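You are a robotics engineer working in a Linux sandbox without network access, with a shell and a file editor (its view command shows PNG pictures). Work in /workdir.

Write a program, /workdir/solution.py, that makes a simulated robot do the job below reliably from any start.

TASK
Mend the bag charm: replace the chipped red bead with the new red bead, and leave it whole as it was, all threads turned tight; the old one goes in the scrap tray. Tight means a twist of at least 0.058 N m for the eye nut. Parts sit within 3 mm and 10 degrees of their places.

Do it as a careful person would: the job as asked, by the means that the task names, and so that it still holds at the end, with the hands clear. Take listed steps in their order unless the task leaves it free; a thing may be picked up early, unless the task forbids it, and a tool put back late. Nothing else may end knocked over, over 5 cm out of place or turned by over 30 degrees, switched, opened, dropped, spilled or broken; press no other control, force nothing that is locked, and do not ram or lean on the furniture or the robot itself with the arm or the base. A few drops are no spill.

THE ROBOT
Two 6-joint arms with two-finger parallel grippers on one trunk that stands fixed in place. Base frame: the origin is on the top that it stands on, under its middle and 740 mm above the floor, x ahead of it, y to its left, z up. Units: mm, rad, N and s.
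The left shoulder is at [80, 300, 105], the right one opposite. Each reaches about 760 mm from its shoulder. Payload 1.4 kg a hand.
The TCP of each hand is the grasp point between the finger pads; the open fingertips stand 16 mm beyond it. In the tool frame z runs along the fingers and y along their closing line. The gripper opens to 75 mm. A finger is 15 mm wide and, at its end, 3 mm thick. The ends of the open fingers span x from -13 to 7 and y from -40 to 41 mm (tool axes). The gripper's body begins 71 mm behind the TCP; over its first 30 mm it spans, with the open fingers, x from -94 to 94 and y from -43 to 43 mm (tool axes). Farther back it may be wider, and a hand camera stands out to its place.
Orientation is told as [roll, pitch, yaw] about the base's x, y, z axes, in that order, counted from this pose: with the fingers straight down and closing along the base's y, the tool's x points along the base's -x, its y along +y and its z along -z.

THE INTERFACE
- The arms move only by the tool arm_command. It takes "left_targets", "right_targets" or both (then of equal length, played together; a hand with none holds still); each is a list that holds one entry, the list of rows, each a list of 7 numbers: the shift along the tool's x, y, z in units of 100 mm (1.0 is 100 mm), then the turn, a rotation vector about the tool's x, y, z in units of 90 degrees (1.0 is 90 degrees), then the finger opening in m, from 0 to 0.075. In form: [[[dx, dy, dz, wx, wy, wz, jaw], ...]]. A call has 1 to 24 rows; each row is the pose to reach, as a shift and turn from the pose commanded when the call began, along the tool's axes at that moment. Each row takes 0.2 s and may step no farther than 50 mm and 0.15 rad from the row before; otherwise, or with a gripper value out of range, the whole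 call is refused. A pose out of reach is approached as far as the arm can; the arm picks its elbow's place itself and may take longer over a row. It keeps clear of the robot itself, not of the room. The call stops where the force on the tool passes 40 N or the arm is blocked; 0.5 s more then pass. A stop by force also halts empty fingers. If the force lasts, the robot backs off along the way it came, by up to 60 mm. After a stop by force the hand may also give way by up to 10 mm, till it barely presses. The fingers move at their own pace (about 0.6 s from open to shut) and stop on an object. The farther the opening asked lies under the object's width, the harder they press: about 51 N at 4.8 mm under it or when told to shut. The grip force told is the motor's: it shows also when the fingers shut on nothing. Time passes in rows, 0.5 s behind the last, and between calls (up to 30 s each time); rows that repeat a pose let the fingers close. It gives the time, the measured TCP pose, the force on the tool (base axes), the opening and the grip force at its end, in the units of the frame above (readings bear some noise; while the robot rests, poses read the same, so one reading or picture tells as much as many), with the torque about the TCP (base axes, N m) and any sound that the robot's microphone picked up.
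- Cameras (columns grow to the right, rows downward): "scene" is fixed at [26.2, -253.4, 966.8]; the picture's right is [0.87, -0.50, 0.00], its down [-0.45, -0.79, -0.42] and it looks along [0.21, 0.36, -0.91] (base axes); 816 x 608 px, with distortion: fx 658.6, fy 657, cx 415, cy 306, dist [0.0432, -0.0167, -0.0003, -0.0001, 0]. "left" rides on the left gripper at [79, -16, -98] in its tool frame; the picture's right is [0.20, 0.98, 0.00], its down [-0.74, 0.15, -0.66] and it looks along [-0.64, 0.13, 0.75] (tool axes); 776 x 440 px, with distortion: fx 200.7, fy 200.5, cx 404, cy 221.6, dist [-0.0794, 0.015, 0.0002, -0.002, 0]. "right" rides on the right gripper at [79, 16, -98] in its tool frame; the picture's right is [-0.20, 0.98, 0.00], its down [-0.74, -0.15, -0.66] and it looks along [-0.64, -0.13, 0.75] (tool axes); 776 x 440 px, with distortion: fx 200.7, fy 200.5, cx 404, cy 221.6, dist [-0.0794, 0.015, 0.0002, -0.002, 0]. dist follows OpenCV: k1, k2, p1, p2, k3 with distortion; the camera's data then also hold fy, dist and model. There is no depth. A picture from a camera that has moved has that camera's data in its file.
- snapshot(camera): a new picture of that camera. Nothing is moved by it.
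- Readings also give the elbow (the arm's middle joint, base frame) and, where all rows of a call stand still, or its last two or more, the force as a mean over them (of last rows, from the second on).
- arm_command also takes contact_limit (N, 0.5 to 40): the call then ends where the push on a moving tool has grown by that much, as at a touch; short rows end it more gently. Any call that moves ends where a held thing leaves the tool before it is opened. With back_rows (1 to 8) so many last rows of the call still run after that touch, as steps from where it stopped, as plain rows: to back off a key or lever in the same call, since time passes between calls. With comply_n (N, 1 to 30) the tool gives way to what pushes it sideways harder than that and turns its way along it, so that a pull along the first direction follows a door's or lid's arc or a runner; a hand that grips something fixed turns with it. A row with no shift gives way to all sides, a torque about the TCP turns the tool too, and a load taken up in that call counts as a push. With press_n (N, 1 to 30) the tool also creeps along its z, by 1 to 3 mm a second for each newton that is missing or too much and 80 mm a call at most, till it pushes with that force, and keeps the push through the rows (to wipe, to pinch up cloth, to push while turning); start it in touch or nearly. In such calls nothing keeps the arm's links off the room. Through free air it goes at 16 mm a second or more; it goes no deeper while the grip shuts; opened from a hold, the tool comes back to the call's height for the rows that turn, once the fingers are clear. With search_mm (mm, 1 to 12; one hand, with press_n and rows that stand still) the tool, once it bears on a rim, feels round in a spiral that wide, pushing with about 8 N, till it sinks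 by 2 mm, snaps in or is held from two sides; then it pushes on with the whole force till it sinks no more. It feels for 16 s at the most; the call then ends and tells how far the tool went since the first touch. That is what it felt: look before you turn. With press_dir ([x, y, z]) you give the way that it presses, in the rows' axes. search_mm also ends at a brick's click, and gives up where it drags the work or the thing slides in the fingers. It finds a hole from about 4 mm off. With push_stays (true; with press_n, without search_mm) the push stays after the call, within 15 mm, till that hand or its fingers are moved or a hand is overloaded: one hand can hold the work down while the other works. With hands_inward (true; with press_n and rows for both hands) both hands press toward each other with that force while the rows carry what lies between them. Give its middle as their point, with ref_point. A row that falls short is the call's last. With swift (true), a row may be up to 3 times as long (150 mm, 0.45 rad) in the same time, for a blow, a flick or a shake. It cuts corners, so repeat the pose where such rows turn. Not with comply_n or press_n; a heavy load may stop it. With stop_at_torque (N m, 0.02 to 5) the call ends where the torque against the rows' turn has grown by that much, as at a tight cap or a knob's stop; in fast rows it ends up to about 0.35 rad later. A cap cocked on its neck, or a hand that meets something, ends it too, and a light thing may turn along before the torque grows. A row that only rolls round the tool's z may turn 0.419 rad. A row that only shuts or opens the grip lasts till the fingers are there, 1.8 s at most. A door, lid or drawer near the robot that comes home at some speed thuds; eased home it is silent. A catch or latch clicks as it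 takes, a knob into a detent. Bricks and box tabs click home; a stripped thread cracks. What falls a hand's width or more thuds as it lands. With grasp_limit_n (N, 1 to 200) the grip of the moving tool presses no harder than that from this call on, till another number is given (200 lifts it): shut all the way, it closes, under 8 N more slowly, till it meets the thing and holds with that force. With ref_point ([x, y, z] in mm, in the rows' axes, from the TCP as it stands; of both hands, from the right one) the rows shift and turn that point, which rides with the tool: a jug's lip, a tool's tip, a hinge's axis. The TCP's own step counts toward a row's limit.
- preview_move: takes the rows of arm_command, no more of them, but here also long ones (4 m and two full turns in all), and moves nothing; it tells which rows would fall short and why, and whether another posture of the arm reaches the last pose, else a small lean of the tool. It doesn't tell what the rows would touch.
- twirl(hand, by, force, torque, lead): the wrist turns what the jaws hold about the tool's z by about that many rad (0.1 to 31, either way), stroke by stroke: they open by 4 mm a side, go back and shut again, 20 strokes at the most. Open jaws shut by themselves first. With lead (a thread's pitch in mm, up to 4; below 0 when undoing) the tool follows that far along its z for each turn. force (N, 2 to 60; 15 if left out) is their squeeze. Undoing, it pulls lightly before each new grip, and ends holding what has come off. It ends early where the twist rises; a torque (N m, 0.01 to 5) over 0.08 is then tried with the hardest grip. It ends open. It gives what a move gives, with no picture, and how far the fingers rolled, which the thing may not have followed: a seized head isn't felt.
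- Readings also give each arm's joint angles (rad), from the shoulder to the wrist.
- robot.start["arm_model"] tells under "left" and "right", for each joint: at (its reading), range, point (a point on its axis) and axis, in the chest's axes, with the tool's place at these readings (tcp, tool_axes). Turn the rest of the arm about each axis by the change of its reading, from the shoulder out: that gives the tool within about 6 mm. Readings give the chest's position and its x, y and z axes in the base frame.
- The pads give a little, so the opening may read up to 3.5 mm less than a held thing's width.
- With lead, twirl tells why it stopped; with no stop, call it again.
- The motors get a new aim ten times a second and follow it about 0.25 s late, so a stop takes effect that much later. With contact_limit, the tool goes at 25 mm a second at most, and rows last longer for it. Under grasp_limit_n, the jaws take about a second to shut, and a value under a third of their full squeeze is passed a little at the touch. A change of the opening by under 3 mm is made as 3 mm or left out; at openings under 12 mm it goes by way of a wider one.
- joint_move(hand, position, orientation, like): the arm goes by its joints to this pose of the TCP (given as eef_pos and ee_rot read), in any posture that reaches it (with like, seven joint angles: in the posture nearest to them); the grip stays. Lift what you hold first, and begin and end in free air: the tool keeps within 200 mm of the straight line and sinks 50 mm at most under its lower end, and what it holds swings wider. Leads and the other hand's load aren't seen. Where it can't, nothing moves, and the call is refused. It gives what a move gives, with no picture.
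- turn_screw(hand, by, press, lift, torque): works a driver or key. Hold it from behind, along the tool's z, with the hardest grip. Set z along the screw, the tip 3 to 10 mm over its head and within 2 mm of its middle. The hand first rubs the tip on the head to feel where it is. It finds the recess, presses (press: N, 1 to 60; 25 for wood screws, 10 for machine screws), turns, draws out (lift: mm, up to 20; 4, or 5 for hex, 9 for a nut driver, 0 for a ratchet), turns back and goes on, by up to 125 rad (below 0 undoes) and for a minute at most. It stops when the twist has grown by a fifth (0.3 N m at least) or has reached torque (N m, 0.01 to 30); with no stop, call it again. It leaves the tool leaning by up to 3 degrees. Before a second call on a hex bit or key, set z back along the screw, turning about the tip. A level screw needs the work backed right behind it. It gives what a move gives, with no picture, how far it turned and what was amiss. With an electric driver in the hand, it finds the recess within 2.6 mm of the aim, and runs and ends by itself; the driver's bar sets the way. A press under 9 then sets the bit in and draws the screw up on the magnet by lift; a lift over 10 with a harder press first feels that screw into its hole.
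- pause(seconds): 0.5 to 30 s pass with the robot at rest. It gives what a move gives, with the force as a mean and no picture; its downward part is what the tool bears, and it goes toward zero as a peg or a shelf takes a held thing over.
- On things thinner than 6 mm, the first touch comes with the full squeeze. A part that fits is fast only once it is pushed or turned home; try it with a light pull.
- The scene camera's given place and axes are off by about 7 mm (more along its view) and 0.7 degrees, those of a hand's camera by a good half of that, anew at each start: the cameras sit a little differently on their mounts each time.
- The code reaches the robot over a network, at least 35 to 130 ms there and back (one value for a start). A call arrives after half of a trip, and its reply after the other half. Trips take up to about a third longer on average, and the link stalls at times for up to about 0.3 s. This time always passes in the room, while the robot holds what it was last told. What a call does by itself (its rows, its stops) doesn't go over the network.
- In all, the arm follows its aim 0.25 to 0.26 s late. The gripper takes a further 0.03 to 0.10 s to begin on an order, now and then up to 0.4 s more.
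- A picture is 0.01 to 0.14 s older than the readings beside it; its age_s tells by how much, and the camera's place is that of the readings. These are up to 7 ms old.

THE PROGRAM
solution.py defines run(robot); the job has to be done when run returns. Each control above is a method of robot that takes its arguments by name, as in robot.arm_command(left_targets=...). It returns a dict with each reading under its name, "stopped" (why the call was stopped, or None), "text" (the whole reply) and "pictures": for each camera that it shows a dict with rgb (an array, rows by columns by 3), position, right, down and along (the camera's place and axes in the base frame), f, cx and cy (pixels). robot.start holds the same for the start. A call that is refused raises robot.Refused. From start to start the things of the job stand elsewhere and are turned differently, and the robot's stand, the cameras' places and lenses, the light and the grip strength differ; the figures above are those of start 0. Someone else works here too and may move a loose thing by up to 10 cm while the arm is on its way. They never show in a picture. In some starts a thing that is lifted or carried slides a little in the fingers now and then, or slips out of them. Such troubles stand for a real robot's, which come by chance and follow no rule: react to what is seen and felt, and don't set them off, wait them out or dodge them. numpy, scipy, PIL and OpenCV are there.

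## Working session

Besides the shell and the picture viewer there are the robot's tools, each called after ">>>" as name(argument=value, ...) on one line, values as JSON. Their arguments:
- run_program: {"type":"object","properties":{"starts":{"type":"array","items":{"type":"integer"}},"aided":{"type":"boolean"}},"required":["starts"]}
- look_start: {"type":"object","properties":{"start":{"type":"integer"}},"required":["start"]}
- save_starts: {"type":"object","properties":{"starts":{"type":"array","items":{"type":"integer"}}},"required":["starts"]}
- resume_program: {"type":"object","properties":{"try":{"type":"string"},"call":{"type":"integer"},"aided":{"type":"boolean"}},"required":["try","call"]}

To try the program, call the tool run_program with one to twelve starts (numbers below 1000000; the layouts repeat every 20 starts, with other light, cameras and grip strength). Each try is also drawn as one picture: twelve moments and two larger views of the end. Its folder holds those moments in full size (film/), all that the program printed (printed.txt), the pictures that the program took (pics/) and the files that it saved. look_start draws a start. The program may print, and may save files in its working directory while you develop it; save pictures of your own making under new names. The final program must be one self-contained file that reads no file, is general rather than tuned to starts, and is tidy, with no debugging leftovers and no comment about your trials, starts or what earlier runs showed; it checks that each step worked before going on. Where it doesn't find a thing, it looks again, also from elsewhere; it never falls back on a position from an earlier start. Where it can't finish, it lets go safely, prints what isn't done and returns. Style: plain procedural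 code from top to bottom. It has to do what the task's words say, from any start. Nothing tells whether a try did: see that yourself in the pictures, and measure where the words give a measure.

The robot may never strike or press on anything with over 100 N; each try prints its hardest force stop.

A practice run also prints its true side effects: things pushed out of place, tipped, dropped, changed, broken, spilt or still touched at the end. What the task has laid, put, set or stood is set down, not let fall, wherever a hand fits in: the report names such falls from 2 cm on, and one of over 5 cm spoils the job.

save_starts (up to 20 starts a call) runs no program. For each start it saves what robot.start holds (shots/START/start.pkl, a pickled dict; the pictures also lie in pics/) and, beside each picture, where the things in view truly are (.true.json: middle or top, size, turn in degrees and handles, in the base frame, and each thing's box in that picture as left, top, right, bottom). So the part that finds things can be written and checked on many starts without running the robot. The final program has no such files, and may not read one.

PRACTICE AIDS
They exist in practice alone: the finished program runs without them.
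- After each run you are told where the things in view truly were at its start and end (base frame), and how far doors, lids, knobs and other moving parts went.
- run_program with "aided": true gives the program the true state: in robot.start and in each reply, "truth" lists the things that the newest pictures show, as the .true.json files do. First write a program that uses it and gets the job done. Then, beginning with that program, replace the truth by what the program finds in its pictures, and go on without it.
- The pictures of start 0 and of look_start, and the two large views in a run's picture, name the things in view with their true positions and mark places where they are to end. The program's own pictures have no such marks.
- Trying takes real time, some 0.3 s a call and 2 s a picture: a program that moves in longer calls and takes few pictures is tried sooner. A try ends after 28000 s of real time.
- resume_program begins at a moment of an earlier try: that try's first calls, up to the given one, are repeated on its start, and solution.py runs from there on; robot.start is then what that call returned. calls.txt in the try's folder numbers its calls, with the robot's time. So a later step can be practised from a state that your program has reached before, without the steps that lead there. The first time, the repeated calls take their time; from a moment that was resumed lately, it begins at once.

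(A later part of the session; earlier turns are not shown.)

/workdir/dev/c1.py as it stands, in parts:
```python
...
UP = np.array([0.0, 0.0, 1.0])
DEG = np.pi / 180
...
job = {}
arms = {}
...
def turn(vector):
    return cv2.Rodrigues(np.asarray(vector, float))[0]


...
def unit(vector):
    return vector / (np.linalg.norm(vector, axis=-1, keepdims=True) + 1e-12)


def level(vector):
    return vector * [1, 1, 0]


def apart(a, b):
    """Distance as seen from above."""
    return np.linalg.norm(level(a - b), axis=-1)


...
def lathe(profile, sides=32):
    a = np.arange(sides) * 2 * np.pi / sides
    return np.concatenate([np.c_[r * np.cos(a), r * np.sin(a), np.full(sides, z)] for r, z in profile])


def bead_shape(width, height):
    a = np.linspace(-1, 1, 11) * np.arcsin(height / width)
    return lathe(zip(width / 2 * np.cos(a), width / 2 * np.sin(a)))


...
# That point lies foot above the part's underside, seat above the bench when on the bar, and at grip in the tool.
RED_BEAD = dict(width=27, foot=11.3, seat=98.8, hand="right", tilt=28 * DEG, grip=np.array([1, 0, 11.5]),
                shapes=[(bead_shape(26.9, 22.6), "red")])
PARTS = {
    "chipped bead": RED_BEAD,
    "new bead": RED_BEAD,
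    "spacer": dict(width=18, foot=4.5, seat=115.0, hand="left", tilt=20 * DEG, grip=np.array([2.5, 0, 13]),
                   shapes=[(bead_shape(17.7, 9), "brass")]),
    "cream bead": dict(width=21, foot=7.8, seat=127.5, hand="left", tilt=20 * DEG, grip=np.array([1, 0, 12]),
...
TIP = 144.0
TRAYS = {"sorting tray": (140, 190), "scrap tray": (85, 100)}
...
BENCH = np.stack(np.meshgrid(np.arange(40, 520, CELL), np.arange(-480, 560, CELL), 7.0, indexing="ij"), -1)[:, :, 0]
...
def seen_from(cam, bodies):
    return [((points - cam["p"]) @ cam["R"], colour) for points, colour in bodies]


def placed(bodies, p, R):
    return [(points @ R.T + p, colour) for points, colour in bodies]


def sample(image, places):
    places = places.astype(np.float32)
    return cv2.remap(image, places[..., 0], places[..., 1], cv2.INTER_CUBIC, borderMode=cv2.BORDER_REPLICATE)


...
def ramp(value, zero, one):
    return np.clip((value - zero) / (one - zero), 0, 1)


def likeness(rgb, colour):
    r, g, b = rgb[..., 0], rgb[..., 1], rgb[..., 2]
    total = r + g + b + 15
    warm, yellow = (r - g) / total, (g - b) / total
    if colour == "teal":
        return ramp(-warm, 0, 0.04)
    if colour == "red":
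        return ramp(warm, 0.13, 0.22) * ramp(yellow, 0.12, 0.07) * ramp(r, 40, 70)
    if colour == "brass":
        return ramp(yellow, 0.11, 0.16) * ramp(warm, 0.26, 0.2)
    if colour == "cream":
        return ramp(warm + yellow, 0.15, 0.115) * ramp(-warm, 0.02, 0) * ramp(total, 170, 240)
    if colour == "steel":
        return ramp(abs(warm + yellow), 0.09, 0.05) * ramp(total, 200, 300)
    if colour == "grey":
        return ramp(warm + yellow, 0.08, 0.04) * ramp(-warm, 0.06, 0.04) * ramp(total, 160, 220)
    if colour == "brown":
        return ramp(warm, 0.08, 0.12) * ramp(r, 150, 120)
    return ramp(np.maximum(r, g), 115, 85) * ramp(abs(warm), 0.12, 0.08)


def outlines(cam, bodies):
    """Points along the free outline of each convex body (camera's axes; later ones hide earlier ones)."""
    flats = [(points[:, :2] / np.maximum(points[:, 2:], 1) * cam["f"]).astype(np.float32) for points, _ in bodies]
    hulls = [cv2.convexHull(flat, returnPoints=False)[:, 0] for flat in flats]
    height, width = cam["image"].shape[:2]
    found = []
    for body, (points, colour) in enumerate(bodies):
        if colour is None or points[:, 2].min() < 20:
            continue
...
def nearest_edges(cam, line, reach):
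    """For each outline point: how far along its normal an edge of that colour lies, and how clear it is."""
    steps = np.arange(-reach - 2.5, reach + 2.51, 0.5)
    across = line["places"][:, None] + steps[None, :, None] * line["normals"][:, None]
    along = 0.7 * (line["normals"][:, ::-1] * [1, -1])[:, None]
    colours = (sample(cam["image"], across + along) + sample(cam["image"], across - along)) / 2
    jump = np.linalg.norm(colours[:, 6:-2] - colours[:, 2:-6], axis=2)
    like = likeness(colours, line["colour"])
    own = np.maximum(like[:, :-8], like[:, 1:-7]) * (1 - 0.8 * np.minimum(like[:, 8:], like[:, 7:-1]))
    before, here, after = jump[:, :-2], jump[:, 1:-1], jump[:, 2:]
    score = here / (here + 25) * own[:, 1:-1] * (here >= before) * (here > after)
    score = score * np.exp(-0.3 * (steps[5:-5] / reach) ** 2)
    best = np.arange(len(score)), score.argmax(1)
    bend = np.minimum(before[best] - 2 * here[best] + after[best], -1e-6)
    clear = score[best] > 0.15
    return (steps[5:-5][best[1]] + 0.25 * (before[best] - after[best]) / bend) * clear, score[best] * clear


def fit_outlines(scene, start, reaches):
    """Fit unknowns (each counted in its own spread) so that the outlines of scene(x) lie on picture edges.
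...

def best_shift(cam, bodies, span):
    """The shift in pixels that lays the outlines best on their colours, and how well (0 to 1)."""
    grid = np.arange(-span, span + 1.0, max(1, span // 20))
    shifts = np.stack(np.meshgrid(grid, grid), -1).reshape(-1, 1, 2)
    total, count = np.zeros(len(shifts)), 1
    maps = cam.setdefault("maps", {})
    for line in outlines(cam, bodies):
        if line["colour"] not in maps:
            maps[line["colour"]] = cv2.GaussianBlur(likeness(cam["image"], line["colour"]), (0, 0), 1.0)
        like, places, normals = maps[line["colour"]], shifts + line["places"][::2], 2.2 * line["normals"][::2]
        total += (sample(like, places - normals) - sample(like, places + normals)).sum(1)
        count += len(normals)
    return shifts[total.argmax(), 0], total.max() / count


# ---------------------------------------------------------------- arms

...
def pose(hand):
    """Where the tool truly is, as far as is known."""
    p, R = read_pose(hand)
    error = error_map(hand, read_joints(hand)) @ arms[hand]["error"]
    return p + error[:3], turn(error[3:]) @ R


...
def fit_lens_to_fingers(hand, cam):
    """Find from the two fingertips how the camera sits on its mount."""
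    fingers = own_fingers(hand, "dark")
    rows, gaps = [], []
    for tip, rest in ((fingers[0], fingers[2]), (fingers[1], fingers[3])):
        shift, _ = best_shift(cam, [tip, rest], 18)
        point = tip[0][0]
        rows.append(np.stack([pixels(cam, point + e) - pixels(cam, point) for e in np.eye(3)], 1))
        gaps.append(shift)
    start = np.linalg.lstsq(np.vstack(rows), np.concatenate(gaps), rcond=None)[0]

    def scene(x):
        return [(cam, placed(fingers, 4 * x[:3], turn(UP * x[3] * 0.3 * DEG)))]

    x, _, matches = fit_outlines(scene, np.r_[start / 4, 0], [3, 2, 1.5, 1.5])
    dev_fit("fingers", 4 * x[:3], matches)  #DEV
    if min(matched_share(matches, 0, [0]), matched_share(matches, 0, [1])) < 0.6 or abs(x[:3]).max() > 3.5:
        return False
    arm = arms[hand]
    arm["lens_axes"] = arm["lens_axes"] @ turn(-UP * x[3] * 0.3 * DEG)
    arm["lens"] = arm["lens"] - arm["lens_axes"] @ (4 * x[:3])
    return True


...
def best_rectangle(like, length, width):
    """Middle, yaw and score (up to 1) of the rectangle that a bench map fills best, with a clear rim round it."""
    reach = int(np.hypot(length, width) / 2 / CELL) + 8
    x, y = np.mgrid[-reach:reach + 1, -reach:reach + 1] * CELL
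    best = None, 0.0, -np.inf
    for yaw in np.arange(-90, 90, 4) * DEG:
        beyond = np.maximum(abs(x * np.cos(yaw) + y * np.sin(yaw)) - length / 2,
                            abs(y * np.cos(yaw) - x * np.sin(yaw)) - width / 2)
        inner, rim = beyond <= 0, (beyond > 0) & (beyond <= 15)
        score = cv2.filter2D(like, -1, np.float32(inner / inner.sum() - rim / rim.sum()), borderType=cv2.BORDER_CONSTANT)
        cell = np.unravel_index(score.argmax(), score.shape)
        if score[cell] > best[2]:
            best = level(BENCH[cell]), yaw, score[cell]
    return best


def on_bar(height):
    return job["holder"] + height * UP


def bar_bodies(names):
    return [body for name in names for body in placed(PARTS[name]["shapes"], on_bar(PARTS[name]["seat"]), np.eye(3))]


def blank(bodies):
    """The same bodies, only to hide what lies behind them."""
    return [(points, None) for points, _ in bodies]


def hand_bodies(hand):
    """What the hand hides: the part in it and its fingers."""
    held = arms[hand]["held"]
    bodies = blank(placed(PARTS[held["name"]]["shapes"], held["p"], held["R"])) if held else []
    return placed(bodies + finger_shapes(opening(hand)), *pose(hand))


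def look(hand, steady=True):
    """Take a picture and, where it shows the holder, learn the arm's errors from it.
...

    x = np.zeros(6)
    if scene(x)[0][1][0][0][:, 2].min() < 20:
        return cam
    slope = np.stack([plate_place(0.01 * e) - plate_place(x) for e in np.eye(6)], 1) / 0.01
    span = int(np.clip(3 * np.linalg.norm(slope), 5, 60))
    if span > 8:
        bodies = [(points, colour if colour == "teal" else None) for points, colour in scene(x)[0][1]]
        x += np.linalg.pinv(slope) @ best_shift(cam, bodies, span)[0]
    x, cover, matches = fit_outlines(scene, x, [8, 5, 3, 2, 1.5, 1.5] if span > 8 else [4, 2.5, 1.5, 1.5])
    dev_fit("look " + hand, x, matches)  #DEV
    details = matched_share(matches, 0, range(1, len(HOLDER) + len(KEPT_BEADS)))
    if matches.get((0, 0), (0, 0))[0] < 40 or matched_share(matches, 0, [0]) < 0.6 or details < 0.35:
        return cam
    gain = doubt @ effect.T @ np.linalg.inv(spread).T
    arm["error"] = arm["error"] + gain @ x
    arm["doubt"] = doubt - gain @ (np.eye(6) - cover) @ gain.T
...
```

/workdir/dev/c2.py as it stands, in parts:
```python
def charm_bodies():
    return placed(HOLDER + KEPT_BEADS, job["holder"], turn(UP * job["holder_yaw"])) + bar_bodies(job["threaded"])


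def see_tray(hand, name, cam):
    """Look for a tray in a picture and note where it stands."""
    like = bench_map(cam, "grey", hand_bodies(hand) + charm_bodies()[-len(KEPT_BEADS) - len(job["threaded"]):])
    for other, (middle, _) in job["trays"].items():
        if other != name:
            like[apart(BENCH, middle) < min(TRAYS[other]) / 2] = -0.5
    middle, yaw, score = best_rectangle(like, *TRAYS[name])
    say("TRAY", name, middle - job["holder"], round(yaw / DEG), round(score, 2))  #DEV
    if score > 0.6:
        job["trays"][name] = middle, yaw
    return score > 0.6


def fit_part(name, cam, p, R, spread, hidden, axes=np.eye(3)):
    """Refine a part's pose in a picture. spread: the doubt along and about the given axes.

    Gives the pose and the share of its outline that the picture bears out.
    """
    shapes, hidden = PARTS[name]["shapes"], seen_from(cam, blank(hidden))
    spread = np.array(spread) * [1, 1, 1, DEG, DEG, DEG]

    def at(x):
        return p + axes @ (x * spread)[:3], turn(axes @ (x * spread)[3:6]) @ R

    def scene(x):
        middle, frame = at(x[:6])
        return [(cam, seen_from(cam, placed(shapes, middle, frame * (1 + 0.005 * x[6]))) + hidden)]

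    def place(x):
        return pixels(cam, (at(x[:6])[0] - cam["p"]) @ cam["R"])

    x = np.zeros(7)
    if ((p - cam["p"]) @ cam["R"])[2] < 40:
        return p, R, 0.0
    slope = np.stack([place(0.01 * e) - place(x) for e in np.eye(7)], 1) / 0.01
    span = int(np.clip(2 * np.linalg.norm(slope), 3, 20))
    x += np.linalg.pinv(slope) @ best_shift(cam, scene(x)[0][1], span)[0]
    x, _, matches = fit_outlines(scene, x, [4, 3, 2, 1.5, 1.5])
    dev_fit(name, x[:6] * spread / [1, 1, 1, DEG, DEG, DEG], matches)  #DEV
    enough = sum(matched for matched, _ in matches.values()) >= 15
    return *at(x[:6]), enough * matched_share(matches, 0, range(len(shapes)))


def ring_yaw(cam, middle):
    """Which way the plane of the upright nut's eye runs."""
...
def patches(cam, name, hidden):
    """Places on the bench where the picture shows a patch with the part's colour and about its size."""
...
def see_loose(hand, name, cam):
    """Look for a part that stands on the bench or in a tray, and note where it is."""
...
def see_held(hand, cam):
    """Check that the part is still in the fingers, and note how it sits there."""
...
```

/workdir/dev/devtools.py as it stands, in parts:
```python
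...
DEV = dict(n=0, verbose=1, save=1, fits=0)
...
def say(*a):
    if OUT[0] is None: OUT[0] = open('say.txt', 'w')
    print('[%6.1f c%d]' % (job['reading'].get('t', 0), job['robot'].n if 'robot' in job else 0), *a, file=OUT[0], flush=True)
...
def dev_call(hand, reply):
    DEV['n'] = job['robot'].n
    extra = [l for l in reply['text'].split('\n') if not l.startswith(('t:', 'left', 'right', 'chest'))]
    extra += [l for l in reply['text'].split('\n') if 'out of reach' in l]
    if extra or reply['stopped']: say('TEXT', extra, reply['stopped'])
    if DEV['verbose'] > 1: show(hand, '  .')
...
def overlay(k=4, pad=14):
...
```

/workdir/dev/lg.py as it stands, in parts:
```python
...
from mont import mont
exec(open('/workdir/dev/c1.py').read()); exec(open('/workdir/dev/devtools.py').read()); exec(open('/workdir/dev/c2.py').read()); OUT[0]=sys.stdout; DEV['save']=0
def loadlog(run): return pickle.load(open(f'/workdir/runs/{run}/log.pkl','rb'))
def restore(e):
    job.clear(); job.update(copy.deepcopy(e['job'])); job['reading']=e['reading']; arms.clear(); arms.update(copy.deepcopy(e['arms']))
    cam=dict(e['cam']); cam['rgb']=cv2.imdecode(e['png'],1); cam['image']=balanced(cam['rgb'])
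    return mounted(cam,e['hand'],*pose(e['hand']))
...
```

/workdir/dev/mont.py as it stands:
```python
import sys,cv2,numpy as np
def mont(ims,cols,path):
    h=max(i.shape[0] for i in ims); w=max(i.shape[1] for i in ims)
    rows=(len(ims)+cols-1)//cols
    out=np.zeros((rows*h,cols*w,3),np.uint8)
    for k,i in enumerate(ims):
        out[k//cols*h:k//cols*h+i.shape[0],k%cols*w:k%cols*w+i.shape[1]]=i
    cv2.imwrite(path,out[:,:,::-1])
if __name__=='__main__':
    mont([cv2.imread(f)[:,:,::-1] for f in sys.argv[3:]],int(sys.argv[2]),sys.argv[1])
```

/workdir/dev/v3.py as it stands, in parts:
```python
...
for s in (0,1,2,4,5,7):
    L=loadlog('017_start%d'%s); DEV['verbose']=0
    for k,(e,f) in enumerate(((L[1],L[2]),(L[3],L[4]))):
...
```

>>> run_program(starts=[20,25])

```text
start 20: the program ran to its end; ended at 217 s after 132 calls; force stops 0; side effects: charm eye is still touched; picture: runs/018_start20/film.png
truly, at the start (base frame, mm): wooden bead middle [205.0, 100.0, 50.0], turned -90.0 degrees; turquoise bead middle [205.0, 100.0, 69.0], turned -90.0 degrees; brass spacer bead middle [205.0, 100.0, 83.0], turned -90.0 degrees; red bead middle [263.0, -41.0, 16.0], turned -116.0 degrees; brass spacer bead middle [205.0, 100.0, 115.0], turned -90.0 degrees; cream bead middle [205.0, 100.0, 128.0], turned -90.0 degrees; eye nut middle [205.0, 100.0, 152.0], turned -90.0 degrees; chipped red bead middle [205.0, 100.0, 99.0], turned -90.0 degrees; bead sorting tray middle [235.0, 295.0, 5.0], turned -90.0 degrees; scrap tray middle [230.0, -160.0, 9.0], turned -90.0 degrees; leaflet middle [577.0, 100.0, 203.0], turned -90.0 degrees; charm bar middle [205.0, 100.0, 80.0], turned -90.0 degrees; new bead tray middle [263.0, -41.0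, 5.0], turned -116.0 degrees
truly, at the end (base frame, mm): wooden bead middle [205.0, 100.0, 50.0], turned -91.0 degrees; turquoise bead middle [205.0, 100.0, 69.0], turned -91.0 degrees; brass spacer bead middle [205.0, 100.0, 83.0], turned -91.0 degrees; red bead middle [263.0, -41.0, 16.0], turned -116.0 degrees; brass spacer bead middle [205.0, 100.0, 115.0], turned -86.0 degrees; cream bead middle [205.0, 99.0, 128.0], turned -68.0 degrees; eye nut middle [261.0, 230.0, 91.0], turned 117.0 degrees; chipped red bead middle [205.0, 100.0, 99.0], turned -89.0 degrees; charm scrap top [230.0, -160.0, 4.0], turned -90.0 degrees; bead sorting tray middle [235.0, 295.0, 5.0], turned -90.0 degrees; charm bar middle [205.0, 100.0, 80.0], turned -89.0 degrees; scrap tray middle [230.0, -160.0, 9.0], turned -90.0 degrees; new bead tray middle [263.0, -41.0, 5.0], turned -116.0 degrees; leaflet middle [577.0, 100.0, 203.0], turned -90.0 degrees
Not done: the sorting tray is not to be found

start 25: the program ran to its end; ended at 221 s after 151 calls; force stops 0; side effects: none; picture: runs/018_start25/film.png
truly, at the start (base frame, mm): wooden bead middle [255.0, 150.0, 50.0], turned -90.0 degrees; turquoise bead middle [255.0, 150.0, 69.0], turned -90.0 degrees; red bead middle [301.0, 12.0, 16.0], turned -66.0 degrees; brass spacer bead middle [255.0, 150.0, 115.0], turned -90.0 degrees; cream bead middle [255.0, 150.0, 128.0], turned -90.0 degrees; eye nut middle [255.0, 150.0, 152.0], turned -90.0 degrees; chipped red bead middle [255.0, 150.0, 99.0], turned -90.0 degrees; charm scrap top [280.0, -110.0, 4.0], turned -90.0 degrees; bead sorting tray middle [285.0, 345.0, 5.0], turned -90.0 degrees; charm bar middle [255.0, 150.0, 80.0], turned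 -90.0 degrees; scrap tray middle [280.0, -110.0, 9.0], turned -90.0 degrees; leaflet middle [615.0, 172.0, 203.0], turned -90.0 degrees; new bead tray middle [301.0, 12.0, 5.0], turned -66.0 degrees
truly, at the end (base frame, mm): wooden bead middle [255.0, 149.0, 50.0], turned -78.0 degrees; turquoise bead middle [255.0, 149.0, 69.0], turned -78.0 degrees; brass spacer bead middle [255.0, 149.0, 83.0], turned -78.0 degrees; red bead middle [301.0, 12.0, 16.0], turned -66.0 degrees; brass spacer bead middle [255.0, 149.0, 115.0], turned -76.0 degrees; cream bead middle [321.0, 318.0, 12.0], turned -72.0 degrees; eye nut middle [281.0, 279.0, 20.0], turned -41.0 degrees; chipped red bead middle [255.0, 149.0, 99.0], turned -77.0 degrees; charm scrap top [280.0, -110.0, 4.0], turned -90.0 degrees; bead sorting tray middle [285.0, 345.0, 5.0], turned -90.0 degrees; charm bar middle [255.0, 150.0, 80.0], turned -89.0 degrees; new bead tray middle [301.0, 12.0, 5.0], turned -66.0 degrees; scrap tray middle [280.0, -110.0, 9.0], turned -90.0 degrees; leaflet middle [615.0, 172.0, 203.0], turned -90.0 degrees
Not done: parking the cream bead failed
```

```bash
cd /workdir/runs; grep -v "FIT look" 018_start20/say.txt | cut -c1-190 | head -120
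```

```text
[   2.0 c2] FIT fingers [-1.25 -0.19  1.91] 0.0:29/29 0.1:34/37
[   2.0 c3] TRAY sorting tray [ 21. 195.   0.] 2 0.74
[   4.7 c5] FIT fingers [-2.    1.67  2.69] 0.0:37/37 0.1:25/25
[   4.7 c6] TRAY scrap tray [  36. -255.    0.] 2 0.87
[   4.7 c6] FIT new bead [-0.23 -1.16 -1.58  0.   -0.02 -3.05] 0.0:61/64
[  18.2 c15] FIT eye nut [-0.54 -0.15 -0.87 -1.5  -0.04  1.41] 0.0:63/64 0.1:36/66
[  18.2 c15] NUT z 156.63 yaw 91 share 0.76
[  19.7 c17] FIT eye nut [-0.12 -0.36  0.09 -1.21  0.61 -4.53] 0.0:66/71 0.1:50/67
[  19.7 c17] NUT z 156.72 yaw 91 share 0.83
[  23.4 c21] shut eye nut l p [  1.    2.9 168.9] yaw -88.5 tilt 27.9 F [-0.6, 1.1, 1.0] T [-0.09, -0.05, 0.01] w 2.9 51.4 
[  27.2 c22] turned l p [ -2.8   0.4 168.6] yaw 15.8 tilt 28.3 F [-1.4, 4.3, 0.3] T [-0.05, -0.09, -0.08] w 2.9 52.1 
[  32.5 c25] FIT eye nut [-0.27 -0.23  0.07 -2.2   1.23 -3.84] 0.0:57/59 0.1:48/81
[  32.5 c25] NUT z 156.79 yaw 20 share 0.74
[  34.6 c27] shut eye nut l p [  2.8   3.2 169. ] yaw -124.5 tilt 27.9 F [-1.3, 0.1, 0.0] T [-0.01, -0.03, 0.03] w 2.6 50.8 
[  39.6 c28] turned l p [ -4.4  -0.2 168.2] yaw 15.4 tilt 28.2 F [2.1, 0.9, 2.0] T [0.01, 0.03, -0.1] w 2.6 50.2 
[  44.9 c31] FIT eye nut [-0.41 -0.2   0.01 -2.17  0.19 -1.96] 0.0:59/59 0.1:48/80
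[  44.9 c31] NUT z 156.81 yaw 22 share 0.76
[  47.2 c33] shut eye nut l p [  2.4   3.7 168.6] yaw -124.4 tilt 28.2 F [0.5, 0.1, -0.2] T [0.01, 0.1, 0.03] w 2.9 51.1 
[  52.2 c34] turned l p [ -4.4  -1.  168.1] yaw 15.5 tilt 28.5 F [0.7, -0.7, 3.0] T [0.07, -0.02, -0.06] w 2.9 51.3 
[  57.7 c37] FIT eye nut [ 0.33 -0.44  0.09 -0.7   0.76 -3.35] 0.0:58/61 0.1:48/83
[  57.7 c37] NUT z 156.90 yaw 21 share 0.73
[  60.0 c39] shut eye nut l p [  2.4   3.3 168.8] yaw -124.5 tilt 28.2 F [-0.9, -0.2, 0.2] T [-0.02, -0.01, 0.02] w 2.9 51.1 
[  65.0 c40] turned l p [ -4.   -0.4 169.2] yaw 15.6 tilt 28.4 F [-1.6, 3.0, 0.5] T [0.04, 0.01, -0.07] w 2.9 51.1 
[  70.3 c43] FIT eye nut [ 0.08 -0.46  0.11 -2.28  1.01 -4.23] 0.0:58/58 0.1:57/81
[  70.3 c43] NUT z 157.01 yaw 20 share 0.82
[  73.3 c46] shut eye nut l p [  2.2   3.3 169.5] yaw -124.1 tilt 28.1 F [0.5, -0.4, 0.2] T [-0.05, 0.0, -0.02] w 2.9 50.6 
[  78.0 c47] turned l p [ -4.5  -0.3 169.4] yaw 15.6 tilt 28.2 F [-0.3, 2.6, -0.2] T [-0.01, 0.02, -0.07] w 2.9 51.6 
[  83.2 c50] FIT eye nut [ 0.17 -0.42  0.26 -1.44  0.9  -4.2 ] 0.0:58/59 0.1:47/82
[  83.2 c50] NUT z 157.26 yaw 20 share 0.74
[  85.7 c52] shut eye nut l p [  2.8   3.3 168.9] yaw -124.4 tilt 28.0 F [-1.6, -0.7, 0.9] T [0.01, 0.04, 0.01] w 2.6 51.2 
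[  90.7 c53] turned l p [ -5.1  -0.4 168.6] yaw 15.4 tilt 28.4 F [0.9, 4.0, -0.5] T [-0.04, 0.01, -0.09] w 2.6 50.7 
[  96.0 c56] FIT eye nut [ 0.41 -0.44  0.36 -1.04  0.91 -3.56] 0.0:59/59 0.1:53/82
[  96.0 c56] NUT z 157.63 yaw 20 share 0.79
[  98.1 c58] shut eye nut l p [  3.1   3.1 169.7] yaw -124.5 tilt 28.1 F [-0.4, 0.5, -0.5] T [-0.07, -0.04, 0.0] w 2.9 51.0 
[ 103.1 c59] turned l p [ -4.3  -0.1 169.6] yaw 15.3 tilt 28.3 F [0.3, 2.1, 0.1] T [0.02, 0.09, -0.05] w 2.9 51.2 
[ 108.4 c62] FIT eye nut [ 0.11 -0.28 -0.06 -1.58  0.41 -2.36] 0.0:60/60 0.1:47/82
[ 108.4 c62] NUT z 157.56 yaw 22 share 0.75
[ 110.5 c64] shut eye nut l p [  3.2   3.2 170.3] yaw -124.3 tilt 28.2 F [-1.1, 0.5, 0.1] T [-0.03, 0.03, 0.0] w 2.9 51.1 
[ 115.5 c65] turned l p [ -4.    0.3 169.7] yaw 15.6 tilt 28.4 F [0.4, 3.3, -0.3] T [-0.01, -0.01, -0.06] w 2.9 51.1 
[ 120.8 c68] FIT eye nut [-0.01 -0.44 -0.22 -2.39  0.36 -1.61] 0.0:59/59 0.1:53/81
[ 120.8 c68] NUT z 157.35 yaw 22 share 0.79
[ 122.8 c70] shut eye nut l p [  2.7   2.7 169.5] yaw -124.5 tilt 28.2 F [-0.5, 0.3, 0.8] T [0.01, -0.02, -0.02] w 2.9 50.9 
[ 127.9 c71] turned l p [ -4.    0.3 169.6] yaw 15.5 tilt 28.4 F [0.3, 2.7, 0.8] T [0.0, 0.03, -0.08] w 2.6 51.4 
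[ 133.2 c74] FIT eye nut [-0.06 -0.29  0.27 -2.18 -0.15 -1.05] 0.0:60/60 0.1:49/80
[ 133.2 c74] NUT z 157.62 yaw 23 share 0.77
[ 137.1 c78] shut eye nut l p [  2.2   2.4 170.7] yaw -124.5 tilt 28.3 F [-3.4, 0.3, -2.8] T [-0.08, -0.04, 0.05] w 2.9 51.6 
[ 142.1 c79] turned l p [ -3.2   0.3 170.4] yaw 15.4 tilt 28.7 F [0.3, 1.8, 2.5] T [0.05, 0.08, -0.09] w 2.9 50.9 
[ 147.5 c82] FIT eye nut [-0.09 -0.09  0.82 -0.91 -0.09 -3.28] 0.0:60/60 0.1:51/82
[ 147.5 c82] NUT z 158.44 yaw 21 share 0.78
[ 149.7 c84] shut eye nut l p [  2.9   3.5 170.5] yaw -124.2 tilt 28.1 F [-0.4, -1.0, 0.6] T [0.0, 0.0, 0.03] w 2.6 50.5 
[ 154.3 c85] turned l p [ -4.6  -0.2 169.9] yaw 15.0 tilt 28.4 F [1.2, 2.7, 1.5] T [0.05, 0.06, -0.09] w 2.6 51.1 
[ 155.4 c87] RISE [ 1.08 -1.55  1.97] 0.55
[ 162.0 c91] FIT eye nut [-0.42  0.11  0.01 -1.25  0.17 -2.31] 0.0:48/59 0.1:45/80
[ 162.0 c91] NUT z 158.46 yaw 22 share 0.66
[ 166.0 c95] shut eye nut l p [  2.1   2.8 171.2] yaw -124.4 tilt 28.2 F [0.3, 0.7, 0.8] T [-0.01, 0.01, -0.03] w 2.9 51.3 
[ 171.2 c96] turned l p [ -4.2  -0.  170.8] yaw 15.6 tilt 28.6 F [-0.7, 4.2, -0.6] T [-0.04, 0.09, -0.06] w 2.9 50.6 
[ 172.2 c98] RISE [ 0.19 -0.98  0.74] 0.63
[ 173.7 c100] RISE [ 0.55 -0.32  7.82] 0.72
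[ 180.5 c104] FIT eye nut [-0.23  0.06  0.32 -0.48  0.18 -3.94] 0.0:58/59 0.1:47/81
[ 180.5 c104] NUT z 158.78 yaw 20 share 0.74
[ 184.4 c108] shut eye nut l p [  2.4   2.5 170.8] yaw -124.3 tilt 28.3 F [1.3, -0.1, 0.2] T [-0.01, 0.0, -0.03] w 2.9 51.4 
[ 189.4 c109] turned l p [ -3.1  -1.3 170.7] yaw 15.2 tilt 28.4 F [0.2, 3.2, 1.5] T [0.07, 0.04, -0.07] w 2.9 50.7 
[ 190.5 c111] RISE [ 0.16 -0.53  1.7 ] 0.66
[ 197.0 c115] FIT eye nut [-0.3  -0.18  0.68 -1.37  0.98 -3.33] 0.0:47/59 0.1:47/81
[ 197.0 c115] NUT z 159.46 yaw 21 share 0.67
[ 199.8 c118] shut eye nut l p [  2.1   3.5 171.3] yaw -124.3 tilt 28.1 F [-0.4, 0.0, 0.0] T [0.0, 0.0, 0.02] w 2.9 50.6 
[ 204.9 c119] turned l p [ -4.4  -1.1 170.9] yaw 15.4 tilt 27.8 F [0.2, 1.6, 0.3] T [-0.01, -0.01, -0.04] w 2.9 51.0 
[ 206.1 c121] RISE [ 0.53 -0.28 -0.57] 0.69
[ 207.5 c123] RISE [ 0.55 -0.35 -0.62] 0.69
[ 207.5 c124] FIT eye nut [-2.41  0.19  0.62 -0.35 -1.69  0.26] 0.0:53/64 0.1:0/9
[ 207.5 c124] HELD eye nut [-0.42  0.19 12.96] [-1.2  -0.72] 0.72 2.9
[ 211.4 c126] FIT eye nut [-0.53  0.1   1.35  0.41 -0.62 -0.2 ] 0.0:57/63 0.1:2/10
[ 211.4 c126] HELD eye nut [-0.95  0.29 14.31] [-0.44  0.75] 0.8 2.9
[ 211.4 c126] TRAY sorting tray [ 21. 198.   0.] 2 0.5
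[ 213.3 c128] FIT eye nut [-0.03  0.1   0.24  0.12 -0.66 -0.1 ] 0.0:58/63 0.1:2/11
[ 213.3 c128] HELD eye nut [-0.98  0.39 14.55] [-0.14  1.07] 0.8 2.9
[ 213.3 c128] TRAY sorting tray [ 21. 198.   0.] 2 0.51
[ 215.1 c130] FIT eye nut [ 0.03  0.06  0.14  0.05 -0.58 -0.09] 0.0:57/63 0.1:2/11
[ 215.1 c130] HELD eye nut [-0.94  0.45 14.69] [-0.18  0.4 ] 0.79 2.9
[ 215.1 c130] TRAY sorting tray [ 21. 198.   0.] 2 0.53
[ 216.9 c132] FIT eye nut [ 0.06  0.03  0.02  0.06 -0.49 -0.09] 0.0:58/63 0.1:1/11
[ 216.9 c132] HELD eye nut [-0.88  0.48 14.71] [-0.14  0.41] 0.79 2.9
[ 216.9 c132] TRAY sorting tray [ 21. 198.   0.] 2 0.52
```

```bash
cd /workdir/runs; grep -v "FIT look" 018_start25/say.txt | cut -c1-170 | tail -32; ls 018_start25/*.jpg | tail -22 | xargs -n1 basename | tr '\n' ' '; python3 ../dev/mont.py /tmp/a.png 4 $(ls 018_start25/fit_*eye*.jpg 018_start25/fit_*cream*.jpg | sort | tail -12)
```

```text
[ 204.1 c132] RISE [ 0.12 -0.63 -0.6 ] 0.68
[ 205.4 c133] TEXT ['head pan, tilt: [-0.115, 1.018]'] None
[ 205.4 c134] RISE [ 0.19 -0.68 -0.86] 0.57
[ 206.9 c135] TEXT ['head pan, tilt: [-0.115, 1.018]'] None
[ 206.9 c136] RISE [ 0.1  -0.81 -1.05] 0.54
[ 206.9 c137] FIT cream bead [ 4.34 -0.04  3.58  0.    0.16  0.01] 0.0:13/62
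[ 206.9 c137] HELD cream bead [ 0.3 -0.  11.6] [ 0.   -0.03] 0.0 19.8
[ 210.6 c138] TEXT ['head pan, tilt: [-0.115, 1.018]'] None
[ 210.6 c139] FIT cream bead [ 1.04  0.09  0.36 -0.07 -0.01  0.02] 0.0:19/52
[ 210.6 c139] HELD cream bead [ 0.3 -0.  11.6] [-0.12  0.39] 0.36 19.8
[ 210.6 c139] TRAY sorting tray [ 33. 195.   0.] -2 0.66
[ 213.0 c140] TEXT ['head pan, tilt: [-0.115, 1.018]'] None
[ 213.0 c141] FIT cream bead [ 0.53 -0.05  0.77  0.05 -0.03 -0.01] 0.0:22/52
[ 213.0 c141] HELD cream bead [ 0.3 -0.  11.6] [ 0.18 -0.17] 0.42 19.8
[ 213.9 c142] TEXT ['head pan, tilt: [-0.115, 1.018]'] None
[ 214.7 c143] TEXT ['head pan, tilt: [-0.115, 1.018]'] None
[ 215.5 c144] TEXT ['head pan, tilt: [-0.115, 1.018]'] None
[ 216.3 c145] TEXT ['head pan, tilt: [-0.115, 1.018]'] None
[ 217.3 c146] TEXT ['head pan, tilt: [-0.115, 1.018]'] None
[ 218.1 c147] TEXT ['head pan, tilt: [-0.115, 1.018]'] None
[ 218.1 c147] TOUCH [26.86 27.01 23.95 21.89 21.48 21.58 21.65] [0.4, 0.3, 6.2]
[ 218.8 c148] TEXT ['head pan, tilt: [-0.115, 1.018]'] None
[ 218.8 c148] PUT cream bead [ 71.72 168.32  10.78]
[ 219.8 c149] TEXT ['head pan, tilt: [-0.115, 1.018]'] None
[ 221.2 c150] TEXT ['head pan, tilt: [-0.115, 1.018]'] None
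[ 221.2 c151] FIT cream bead [ 8.04  9.08  2.7   0.   -0.    5.98] 0.0:13/83
[ 221.2 c151] FIT cream bead [ -4.28   3.91  -1.37   0.     0.   -13.24] 0.0:4/47
[ 221.2 c151] FIT cream bead [0. 0. 0. 0. 0. 0.] 0.0:0/83
[ 221.2 c151] FIT cream bead [-0.2   0.52  0.08  0.01  0.    0.26] 0.0:8/85
[ 221.2 c151] FIT cream bead [-5.19 -2.59  1.26 -0.    0.   17.01] 0.0:6/62
[ 221.2 c151] FIT cream bead [  8.94   1.51   0.15   0.03   0.02 -18.44] 0.0:40/100
[ 221.2 c151] CHECKPOINT parking the cream bead 151
fit_0122_047_look_left.jpg fit_0122_048_eye_nut.jpg fit_0122_049_eye_nut.jpg fit_0124_050_look_left.jpg fit_0126_051_look_left.jpg fit_0129_052_look_left.jpg fit_0129_053_cream_bead.jpg fit_0132_054_look_left.jpg fit_0134_055_look_left.jpg fit_0136_056_look_left.jpg fit_0137_057_cream_bead.jpg fit_0139_058_look_left.jpg fit_0139_059_cream_bead.jpg fit_0141_060_look_left.jpg fit_0141_061_cream_bead.jpg fit_0151_062_look_left.jpg fit_0151_063_cream_bead.jpg fit_0151_064_cream_bead.jpg fit_0151_065_cream_bead.jpg fit_0151_066_cream_bead.jpg fit_0151_067_cream_bead.jpg fit_0151_068_cream_bead.jpg 
```

View /tmp/a.png

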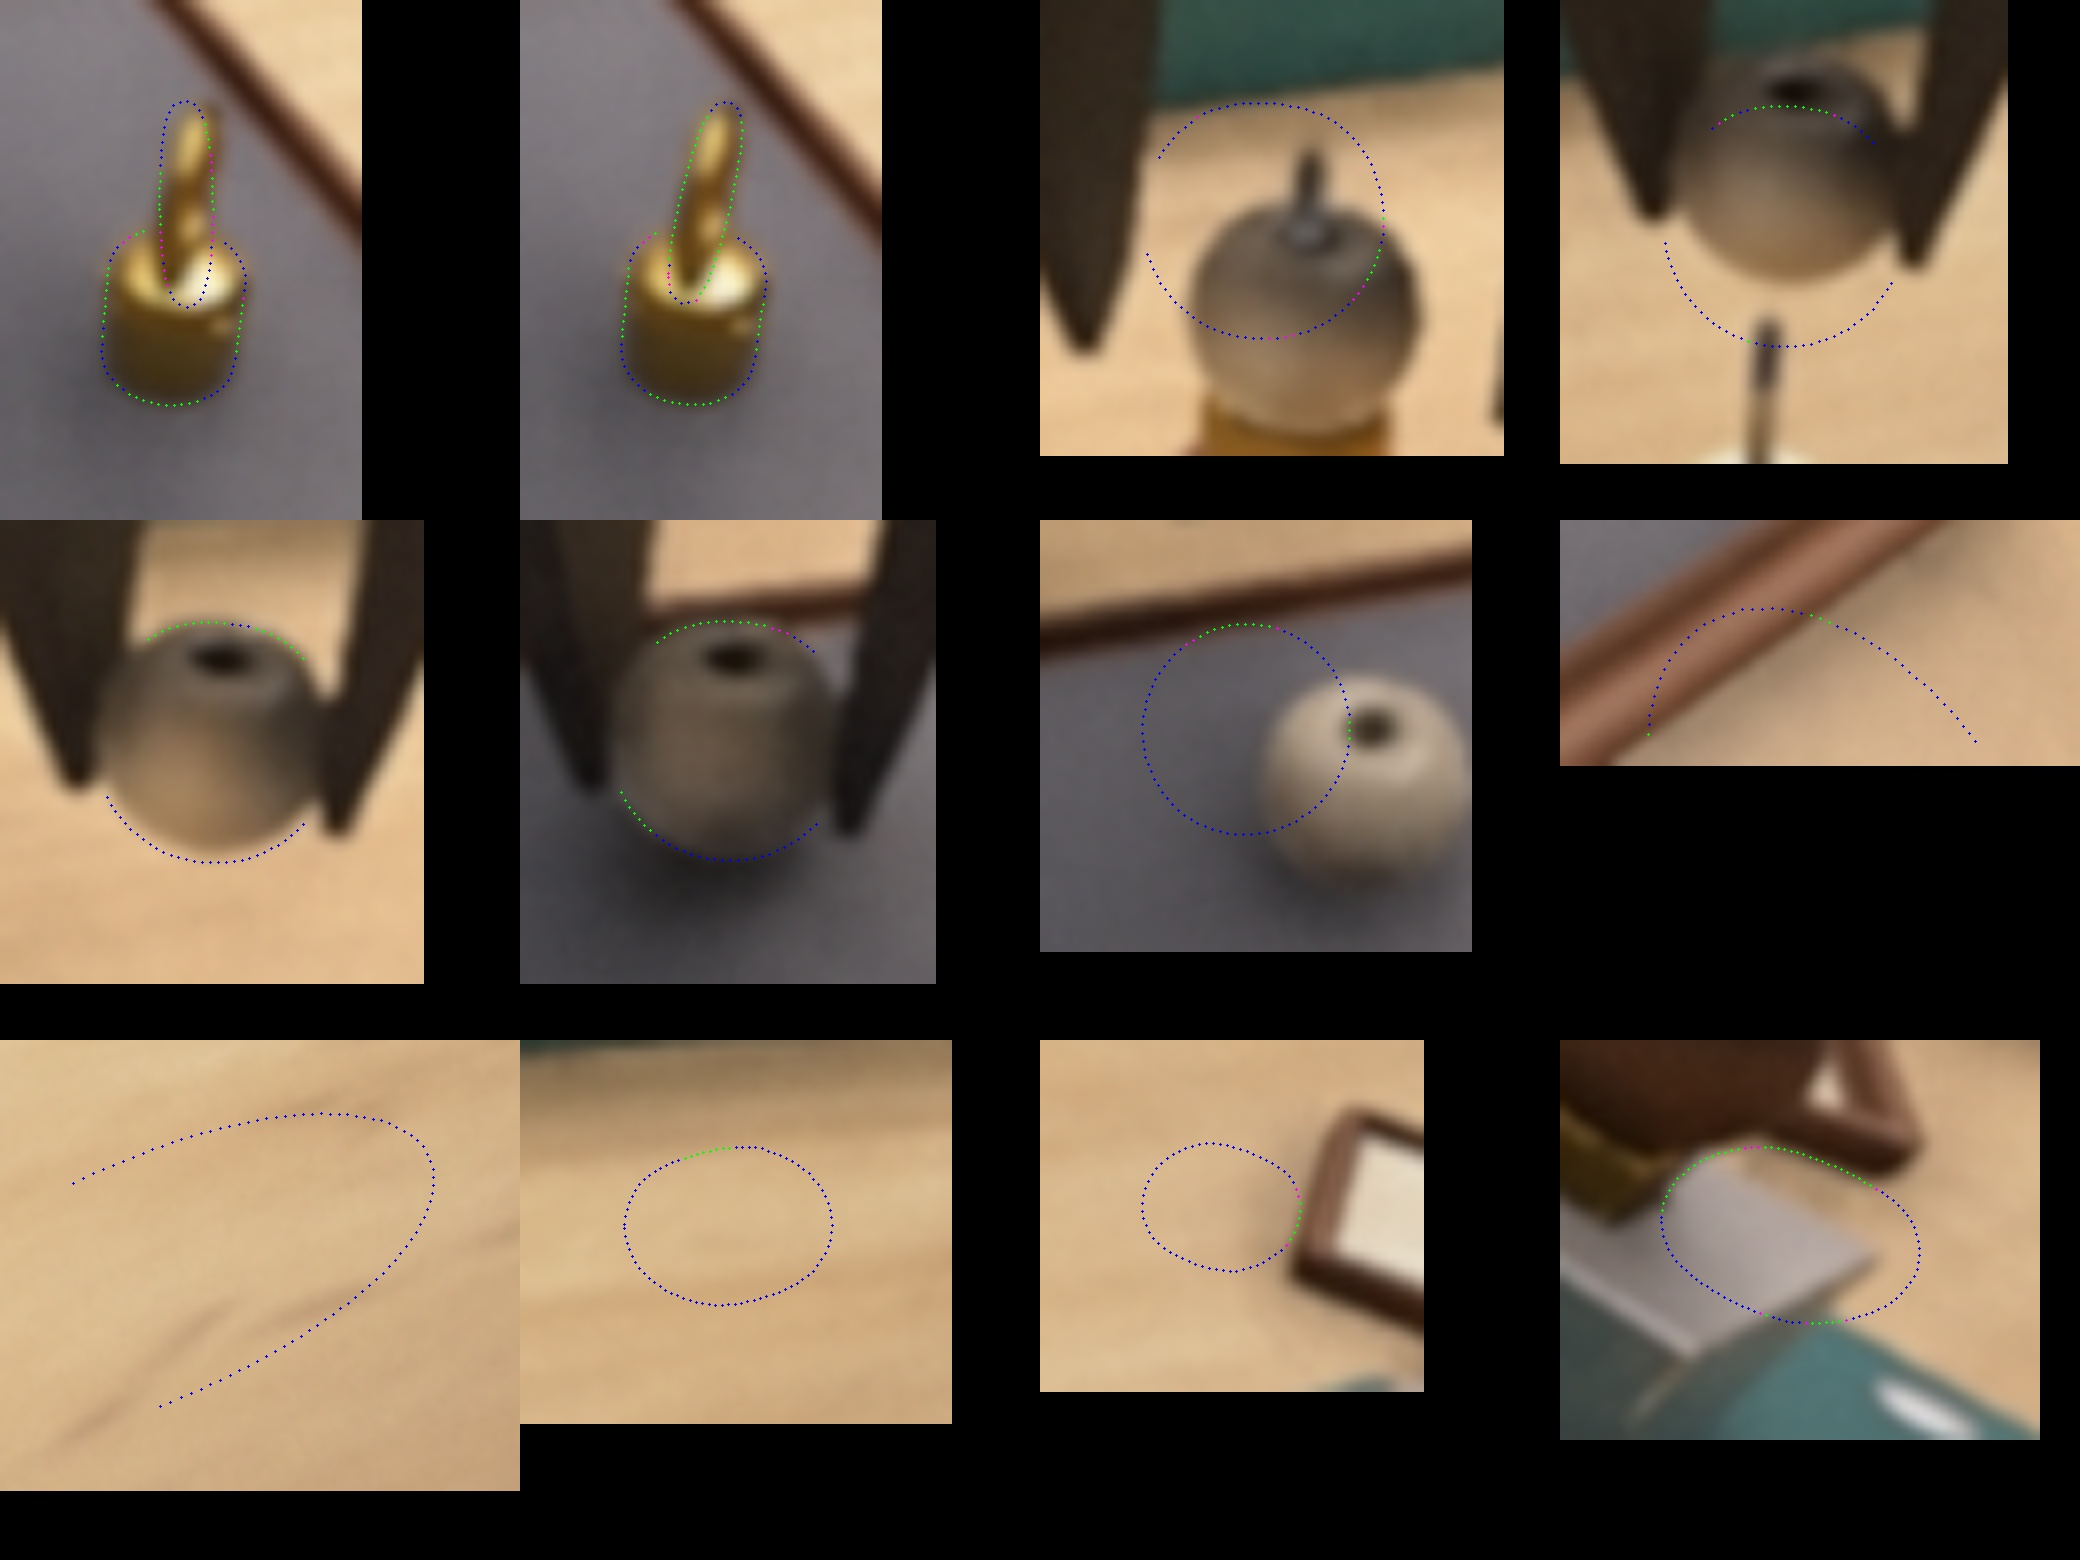

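```bash
cd /workdir/dev; python3 - <<'E'
s=open('c1.py').read()
s=s.replace('''        return ramp(warm + yellow, 0.15, 0.115) * ramp(-warm, 0.02, 0) * ramp(total, 170, 240)
''','''        return ramp(warm + yellow, 0.135, 0.11) * ramp(warm + yellow, 0.025, 0.05) * ramp(total, 190, 250)
    if colour == "shaded cream":
        return ramp(warm + yellow, 0.24, 0.19) * ramp(warm + yellow, 0, 0.03) * ramp(total, 90, 130)
''')
s=s.replace('''def outlines(cam, bodies):''','''def borders(inside, outside, colour):
    """How well (0 to 1) two colours pass for the two sides of an outline."""
    if colour == "hole":
        return ramp(outside.sum(-1) / (inside.sum(-1) + 20), 1.0, 1.4)
    if colour == "cream":
        return likeness(inside, "shaded cream") * (1 - 0.5 * likeness(outside, "cream"))
    return likeness(inside, colour) * (1 - 0.8 * likeness(outside, colour))


def outlines(cam, bodies):''')
s=s.replace('''    like = likeness(colours, line["colour"])
    own = np.maximum(like[:, :-8], like[:, 1:-7]) * (1 - 0.8 * np.minimum(like[:, 8:], like[:, 7:-1]))
''','''    own = np.maximum(borders(colours[:, :-8], colours[:, 8:], line["colour"]),
                     borders(colours[:, 1:-7], colours[:, 7:-1], line["colour"]))
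''')
a=s.index('def best_shift('); b=s.index('# ---------------------------------------------------------------- arms')
s=s[:a]+'''def best_shift(cam, bodies, span):
    """The shift in pixels that lays the outlines best on edges of their colours."""
    grid = np.arange(-span, span + 1.0, max(1, span // 20))
    shifts = np.stack(np.meshgrid(grid, grid), -1).reshape(-1, 1, 2)
    total = -0.01 * np.linalg.norm(shifts[:, 0], axis=1)
    for line in outlines(cam, bodies):
        places, normals = shifts + line["places"][::2], (1.5 + span / 40) * line["normals"][::2]
        inside, outside = sample(cam["image"], places - normals), sample(cam["image"], places + normals)
        jump = np.linalg.norm(inside - outside, axis=-1)
        total += (jump / (jump + 40) * borders(inside, outside, line["colour"])).sum(1)
    return shifts[total.argmax(), 0]


'''+s[b:]
s=s.replace("shift, _ = best_shift(","shift = best_shift(").replace("best_shift(cam, bodies, span)[0]","best_shift(cam, bodies, span)")
s=s.replace('''    """Middle, yaw and score (up to 1) of the rectangle that a bench map fills best, with a clear rim round it."""''','''    """Middle and yaw of the rectangle that a bench map fills best, with a clear rim, and whether that convinces."""''')
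s=s.replace('''    best = None, 0.0, -np.inf
''','''    best = -np.inf
''')
s=s.replace('''        score = cv2.filter2D(like, -1, np.float32(inner / inner.sum() - rim / rim.sum()), borderType=cv2.BORDER_CONSTANT)
        cell = np.unravel_index(score.argmax(), score.shape)
        if score[cell] > best[2]:
            best = level(BENCH[cell]), yaw, score[cell]
    return best
''','''        pattern = np.float32(inner / inner.sum() - rim / rim.sum())
        score = cv2.filter2D(like, -1, pattern, borderType=cv2.BORDER_CONSTANT)
        if score.max() > best:
            best, cell, turned, weights = score.max(), np.unravel_index(score.argmax(), score.shape), yaw, abs(pattern)
    seen = cv2.filter2D(np.float32(like != 0) / 2, -1, weights, borderType=cv2.BORDER_CONSTANT)[cell]
    say("RECT", length, round(best, 2), round(seen, 2))  #DEV
    return level(BENCH[cell]), turned, best > max(0.35, 0.7 * seen)
''')
s=s.replace('''RED_BEAD = dict(width=27, foot=11.3, seat=98.8, hand="right", tilt=28 * DEG, grip=np.array([1, 0, 11.5]),
                shapes=[(bead_shape(26.9, 22.6), "red")])''','''RED_BEAD = dict(width=27, foot=11.3, seat=98.8, hand="right", tilt=28 * DEG, grip=np.array([1, 0, 11.5]),
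                shapes=[(bead_shape(26.9, 22.6), "red")])''')
open('c1.py','w').write(s)
s=open('c2.py').read()
s=s.replace("best_shift(cam, scene(x)[0][1], span)[0]","best_shift(cam, scene(x)[0][1], span)")
s=s.replace('''    middle, yaw, score = best_rectangle(like, *TRAYS[name])
    say("TRAY", name, middle - job["holder"], round(yaw / DEG), round(score, 2))  #DEV
    if score > 0.6:
        job["trays"][name] = middle, yaw
    return score > 0.6
''','''    middle, yaw, found = best_rectangle(like, *TRAYS[name])
    say("TRAY", name, middle - job["holder"], round(yaw / DEG), found)  #DEV
    if found:
        job["trays"][name] = middle, yaw
    return found
''')
s=s.replace('''    shapes, hidden = PARTS[name]["shapes"], seen_from(cam, blank(hidden))
''','''    shapes, hidden = PARTS[name]["shapes"], seen_from(cam, blank(hidden))
    if name != "eye nut" and (apart(p, job["holder"]) > 8 or p[2] + PARTS[name]["foot"] > TIP + 4):
        shapes = shapes + [(lathe([(2.9, PARTS[name]["foot"] - 0.3)], 16), "hole")]
''')
open('c2.py','w').write(s)
s=open('devtools.py').read()
s=s.replace("('t:', 'left', 'right', 'chest')","('t:', 'left', 'right', 'chest', 'head')")
open('devtools.py','w').write(s)
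s=open('lg.py').read()
s+='''
def fixed(e):
    """restore and redo the look"""
    cam=restore(e); global picture
    old=picture; picture=lambda h: cam
    v=DEV['verbose']; DEV['verbose']=0
    try: return look(e['hand'],steady=not arms[e['hand']]['held'])
    finally: picture=old; DEV['verbose']=v
'''
open('lg.py','w').write(s)
E
cat > v4.py <<'E'
from lg import *
import lg
DEV['verbose']=0
L=loadlog('018_start25'); ims=[]
for e in L:
    if e['n']<129: continue
    cam=fixed(e); h='left'
    if arms[h]['held']:
        if e['n']<136: continue
        see_held(h,cam)
    elif e['n']==129:
        print(fit_part('cream bead',cam,on_bar(127.5),np.eye(3),[3,3,3,1,1,1],hand_bodies(h),pose(h)[1])[0]-on_bar(127.5))
    else:
        print(patches(cam,'cream bead',hand_bodies(h)+charm_bodies()),job['loose']['cream bead'][0]); print(see_loose(h,'cream bead',cam),job['loose']['cream bead'][0]); see_tray(h,'sorting tray',cam)
    ims.append(overlay())
mont([cv2.resize(i,None,fx=.6,fy=.6) for i in ims],6,'/tmp/a.png')
# size bias
for run in ['017_start%d'%s for s in (0,1,2,4,5,7)]+['018_start20','018_start25']:
    out=[]
    for e in loadlog(run)[4:14]:
        if e['arms']['left']['held'] or e['hand']!='left': continue
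        cam=fixed(e); row=[]
        for name,keep in (('eye nut',[0]),('eye nut',[1]),('cream bead',[0]),('chipped bead',[0])):
            sh=PARTS[name]['shapes']; p=on_bar(PARTS[name]['seat']); ray=unit(p-cam['p'])
            Rn=turn(UP*ring_yaw(cam,p)) if name=='eye nut' else np.eye(3)
            hid=hand_bodies('left')+(bar_bodies(['spacer','cream bead']) if name=='chipped bead' else [(q@np.eye(3)+on_bar(157.5),c) for q,c in PARTS['eye nut']['shapes'][:1]] if name=='cream bead' else [])
            def scene(x): return [(cam,seen_from(cam,placed([(q,c if i in keep else None) for i,(q,c) in enumerate(sh)],p+x[:3]*1.5+ray*x[3]*20,turn(UP*x[4]*.1)@Rn)+blank(hid)))]
            x,cov,m=fit_outlines(scene,np.zeros(5),[4,3,2,1.5,1.5,1.5])
            row.append((x[:3]*1.5+ray*x[3]*20)@ray/np.linalg.norm(p-cam['p'])*100)
        out.append(row)
    print(run,'depth excess % barrel, ring, cream, red',np.median(out,0),np.std(out,0))
E
python3 v4.py
```

```text
[ 2.98 -1.43 -3.  ]
[ 206.9 c0] HELD cream bead [-0.72  0.36 13.52] [ 0.46 -0.58] 0.81 19.8
[ 206.9 c0] HELD cream bead [-1.01  0.44 14.04] [ 0.8  -1.02] 0.86 19.8
[ 210.6 c0] HELD cream bead [-1.15  0.52 14.46] [ 2.2  -1.47] 0.87 19.8
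[ 213.0 c0] HELD cream bead [ 0.92 -0.08 11.7 ] [ 2.43 -1.52] 0.84 19.8
[array([231.77, 286.36,   0.  ]), array([240.39, 255.99,   0.  ]), array([350.95, 534.22,   0.  ]), array([264.8 , 255.33,   0.  ]), array([311.42, 275.93,   0.  ]), array([320.04, 328.46,   0.  ]), array([283.68, 154.96,   0.  ]), array([343.03, 314.26,   0.  ]), array([297.86, 156.84,   0.  ]), array([ 239.07, -111.11,    0.  ]), array([301.08,  52.18,   0.  ]), array([310.27, -83.87,   0.  ]), array([ 480.13, -197.65,    0.  ])] [318.72 330.32  10.78]
True [318.54 329.37  11.6 ]
[ 221.2 c0] RECT 140 0.68 0.76
[ 221.2 c0] TRAY sorting tray [ 33. 195.   0.] -2 True
017_start0 depth excess % barrel, ring, cream, red [0.49 6.24 1.32 0.99] [1.14 6.78 1.06 0.57]
017_start1 depth excess % barrel, ring, cream, red [0.97 4.03 1.92 1.1 ] [1.58 3.59 0.67 0.73]
017_start2 depth excess % barrel, ring, cream, red [1.86 7.91 2.06 1.54] [1.17 4.11 1.16 0.76]
017_start4 depth excess % barrel, ring, cream, red [2.54 5.92 0.73 1.6 ] [1.34 9.01 1.76 1.65]
017_start5 depth excess % barrel, ring, cream, red [1.69 8.29 1.28 1.63] [2.3  0.95 5.89 2.33]
017_start7 depth excess % barrel, ring, cream, red [1.04 5.02 0.84 1.4 ] [1.69 4.58 0.76 1.27]
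018_start20 depth excess % barrel, ring, cream, red [1.93 8.85 3.05 1.48] [0.79 3.75 1.48 1.59]
018_start25 depth excess % barrel, ring, cream, red [ 2.66 10.02  1.38  1.28] [ 1.32 13.33  1.02  1.6 ]
```

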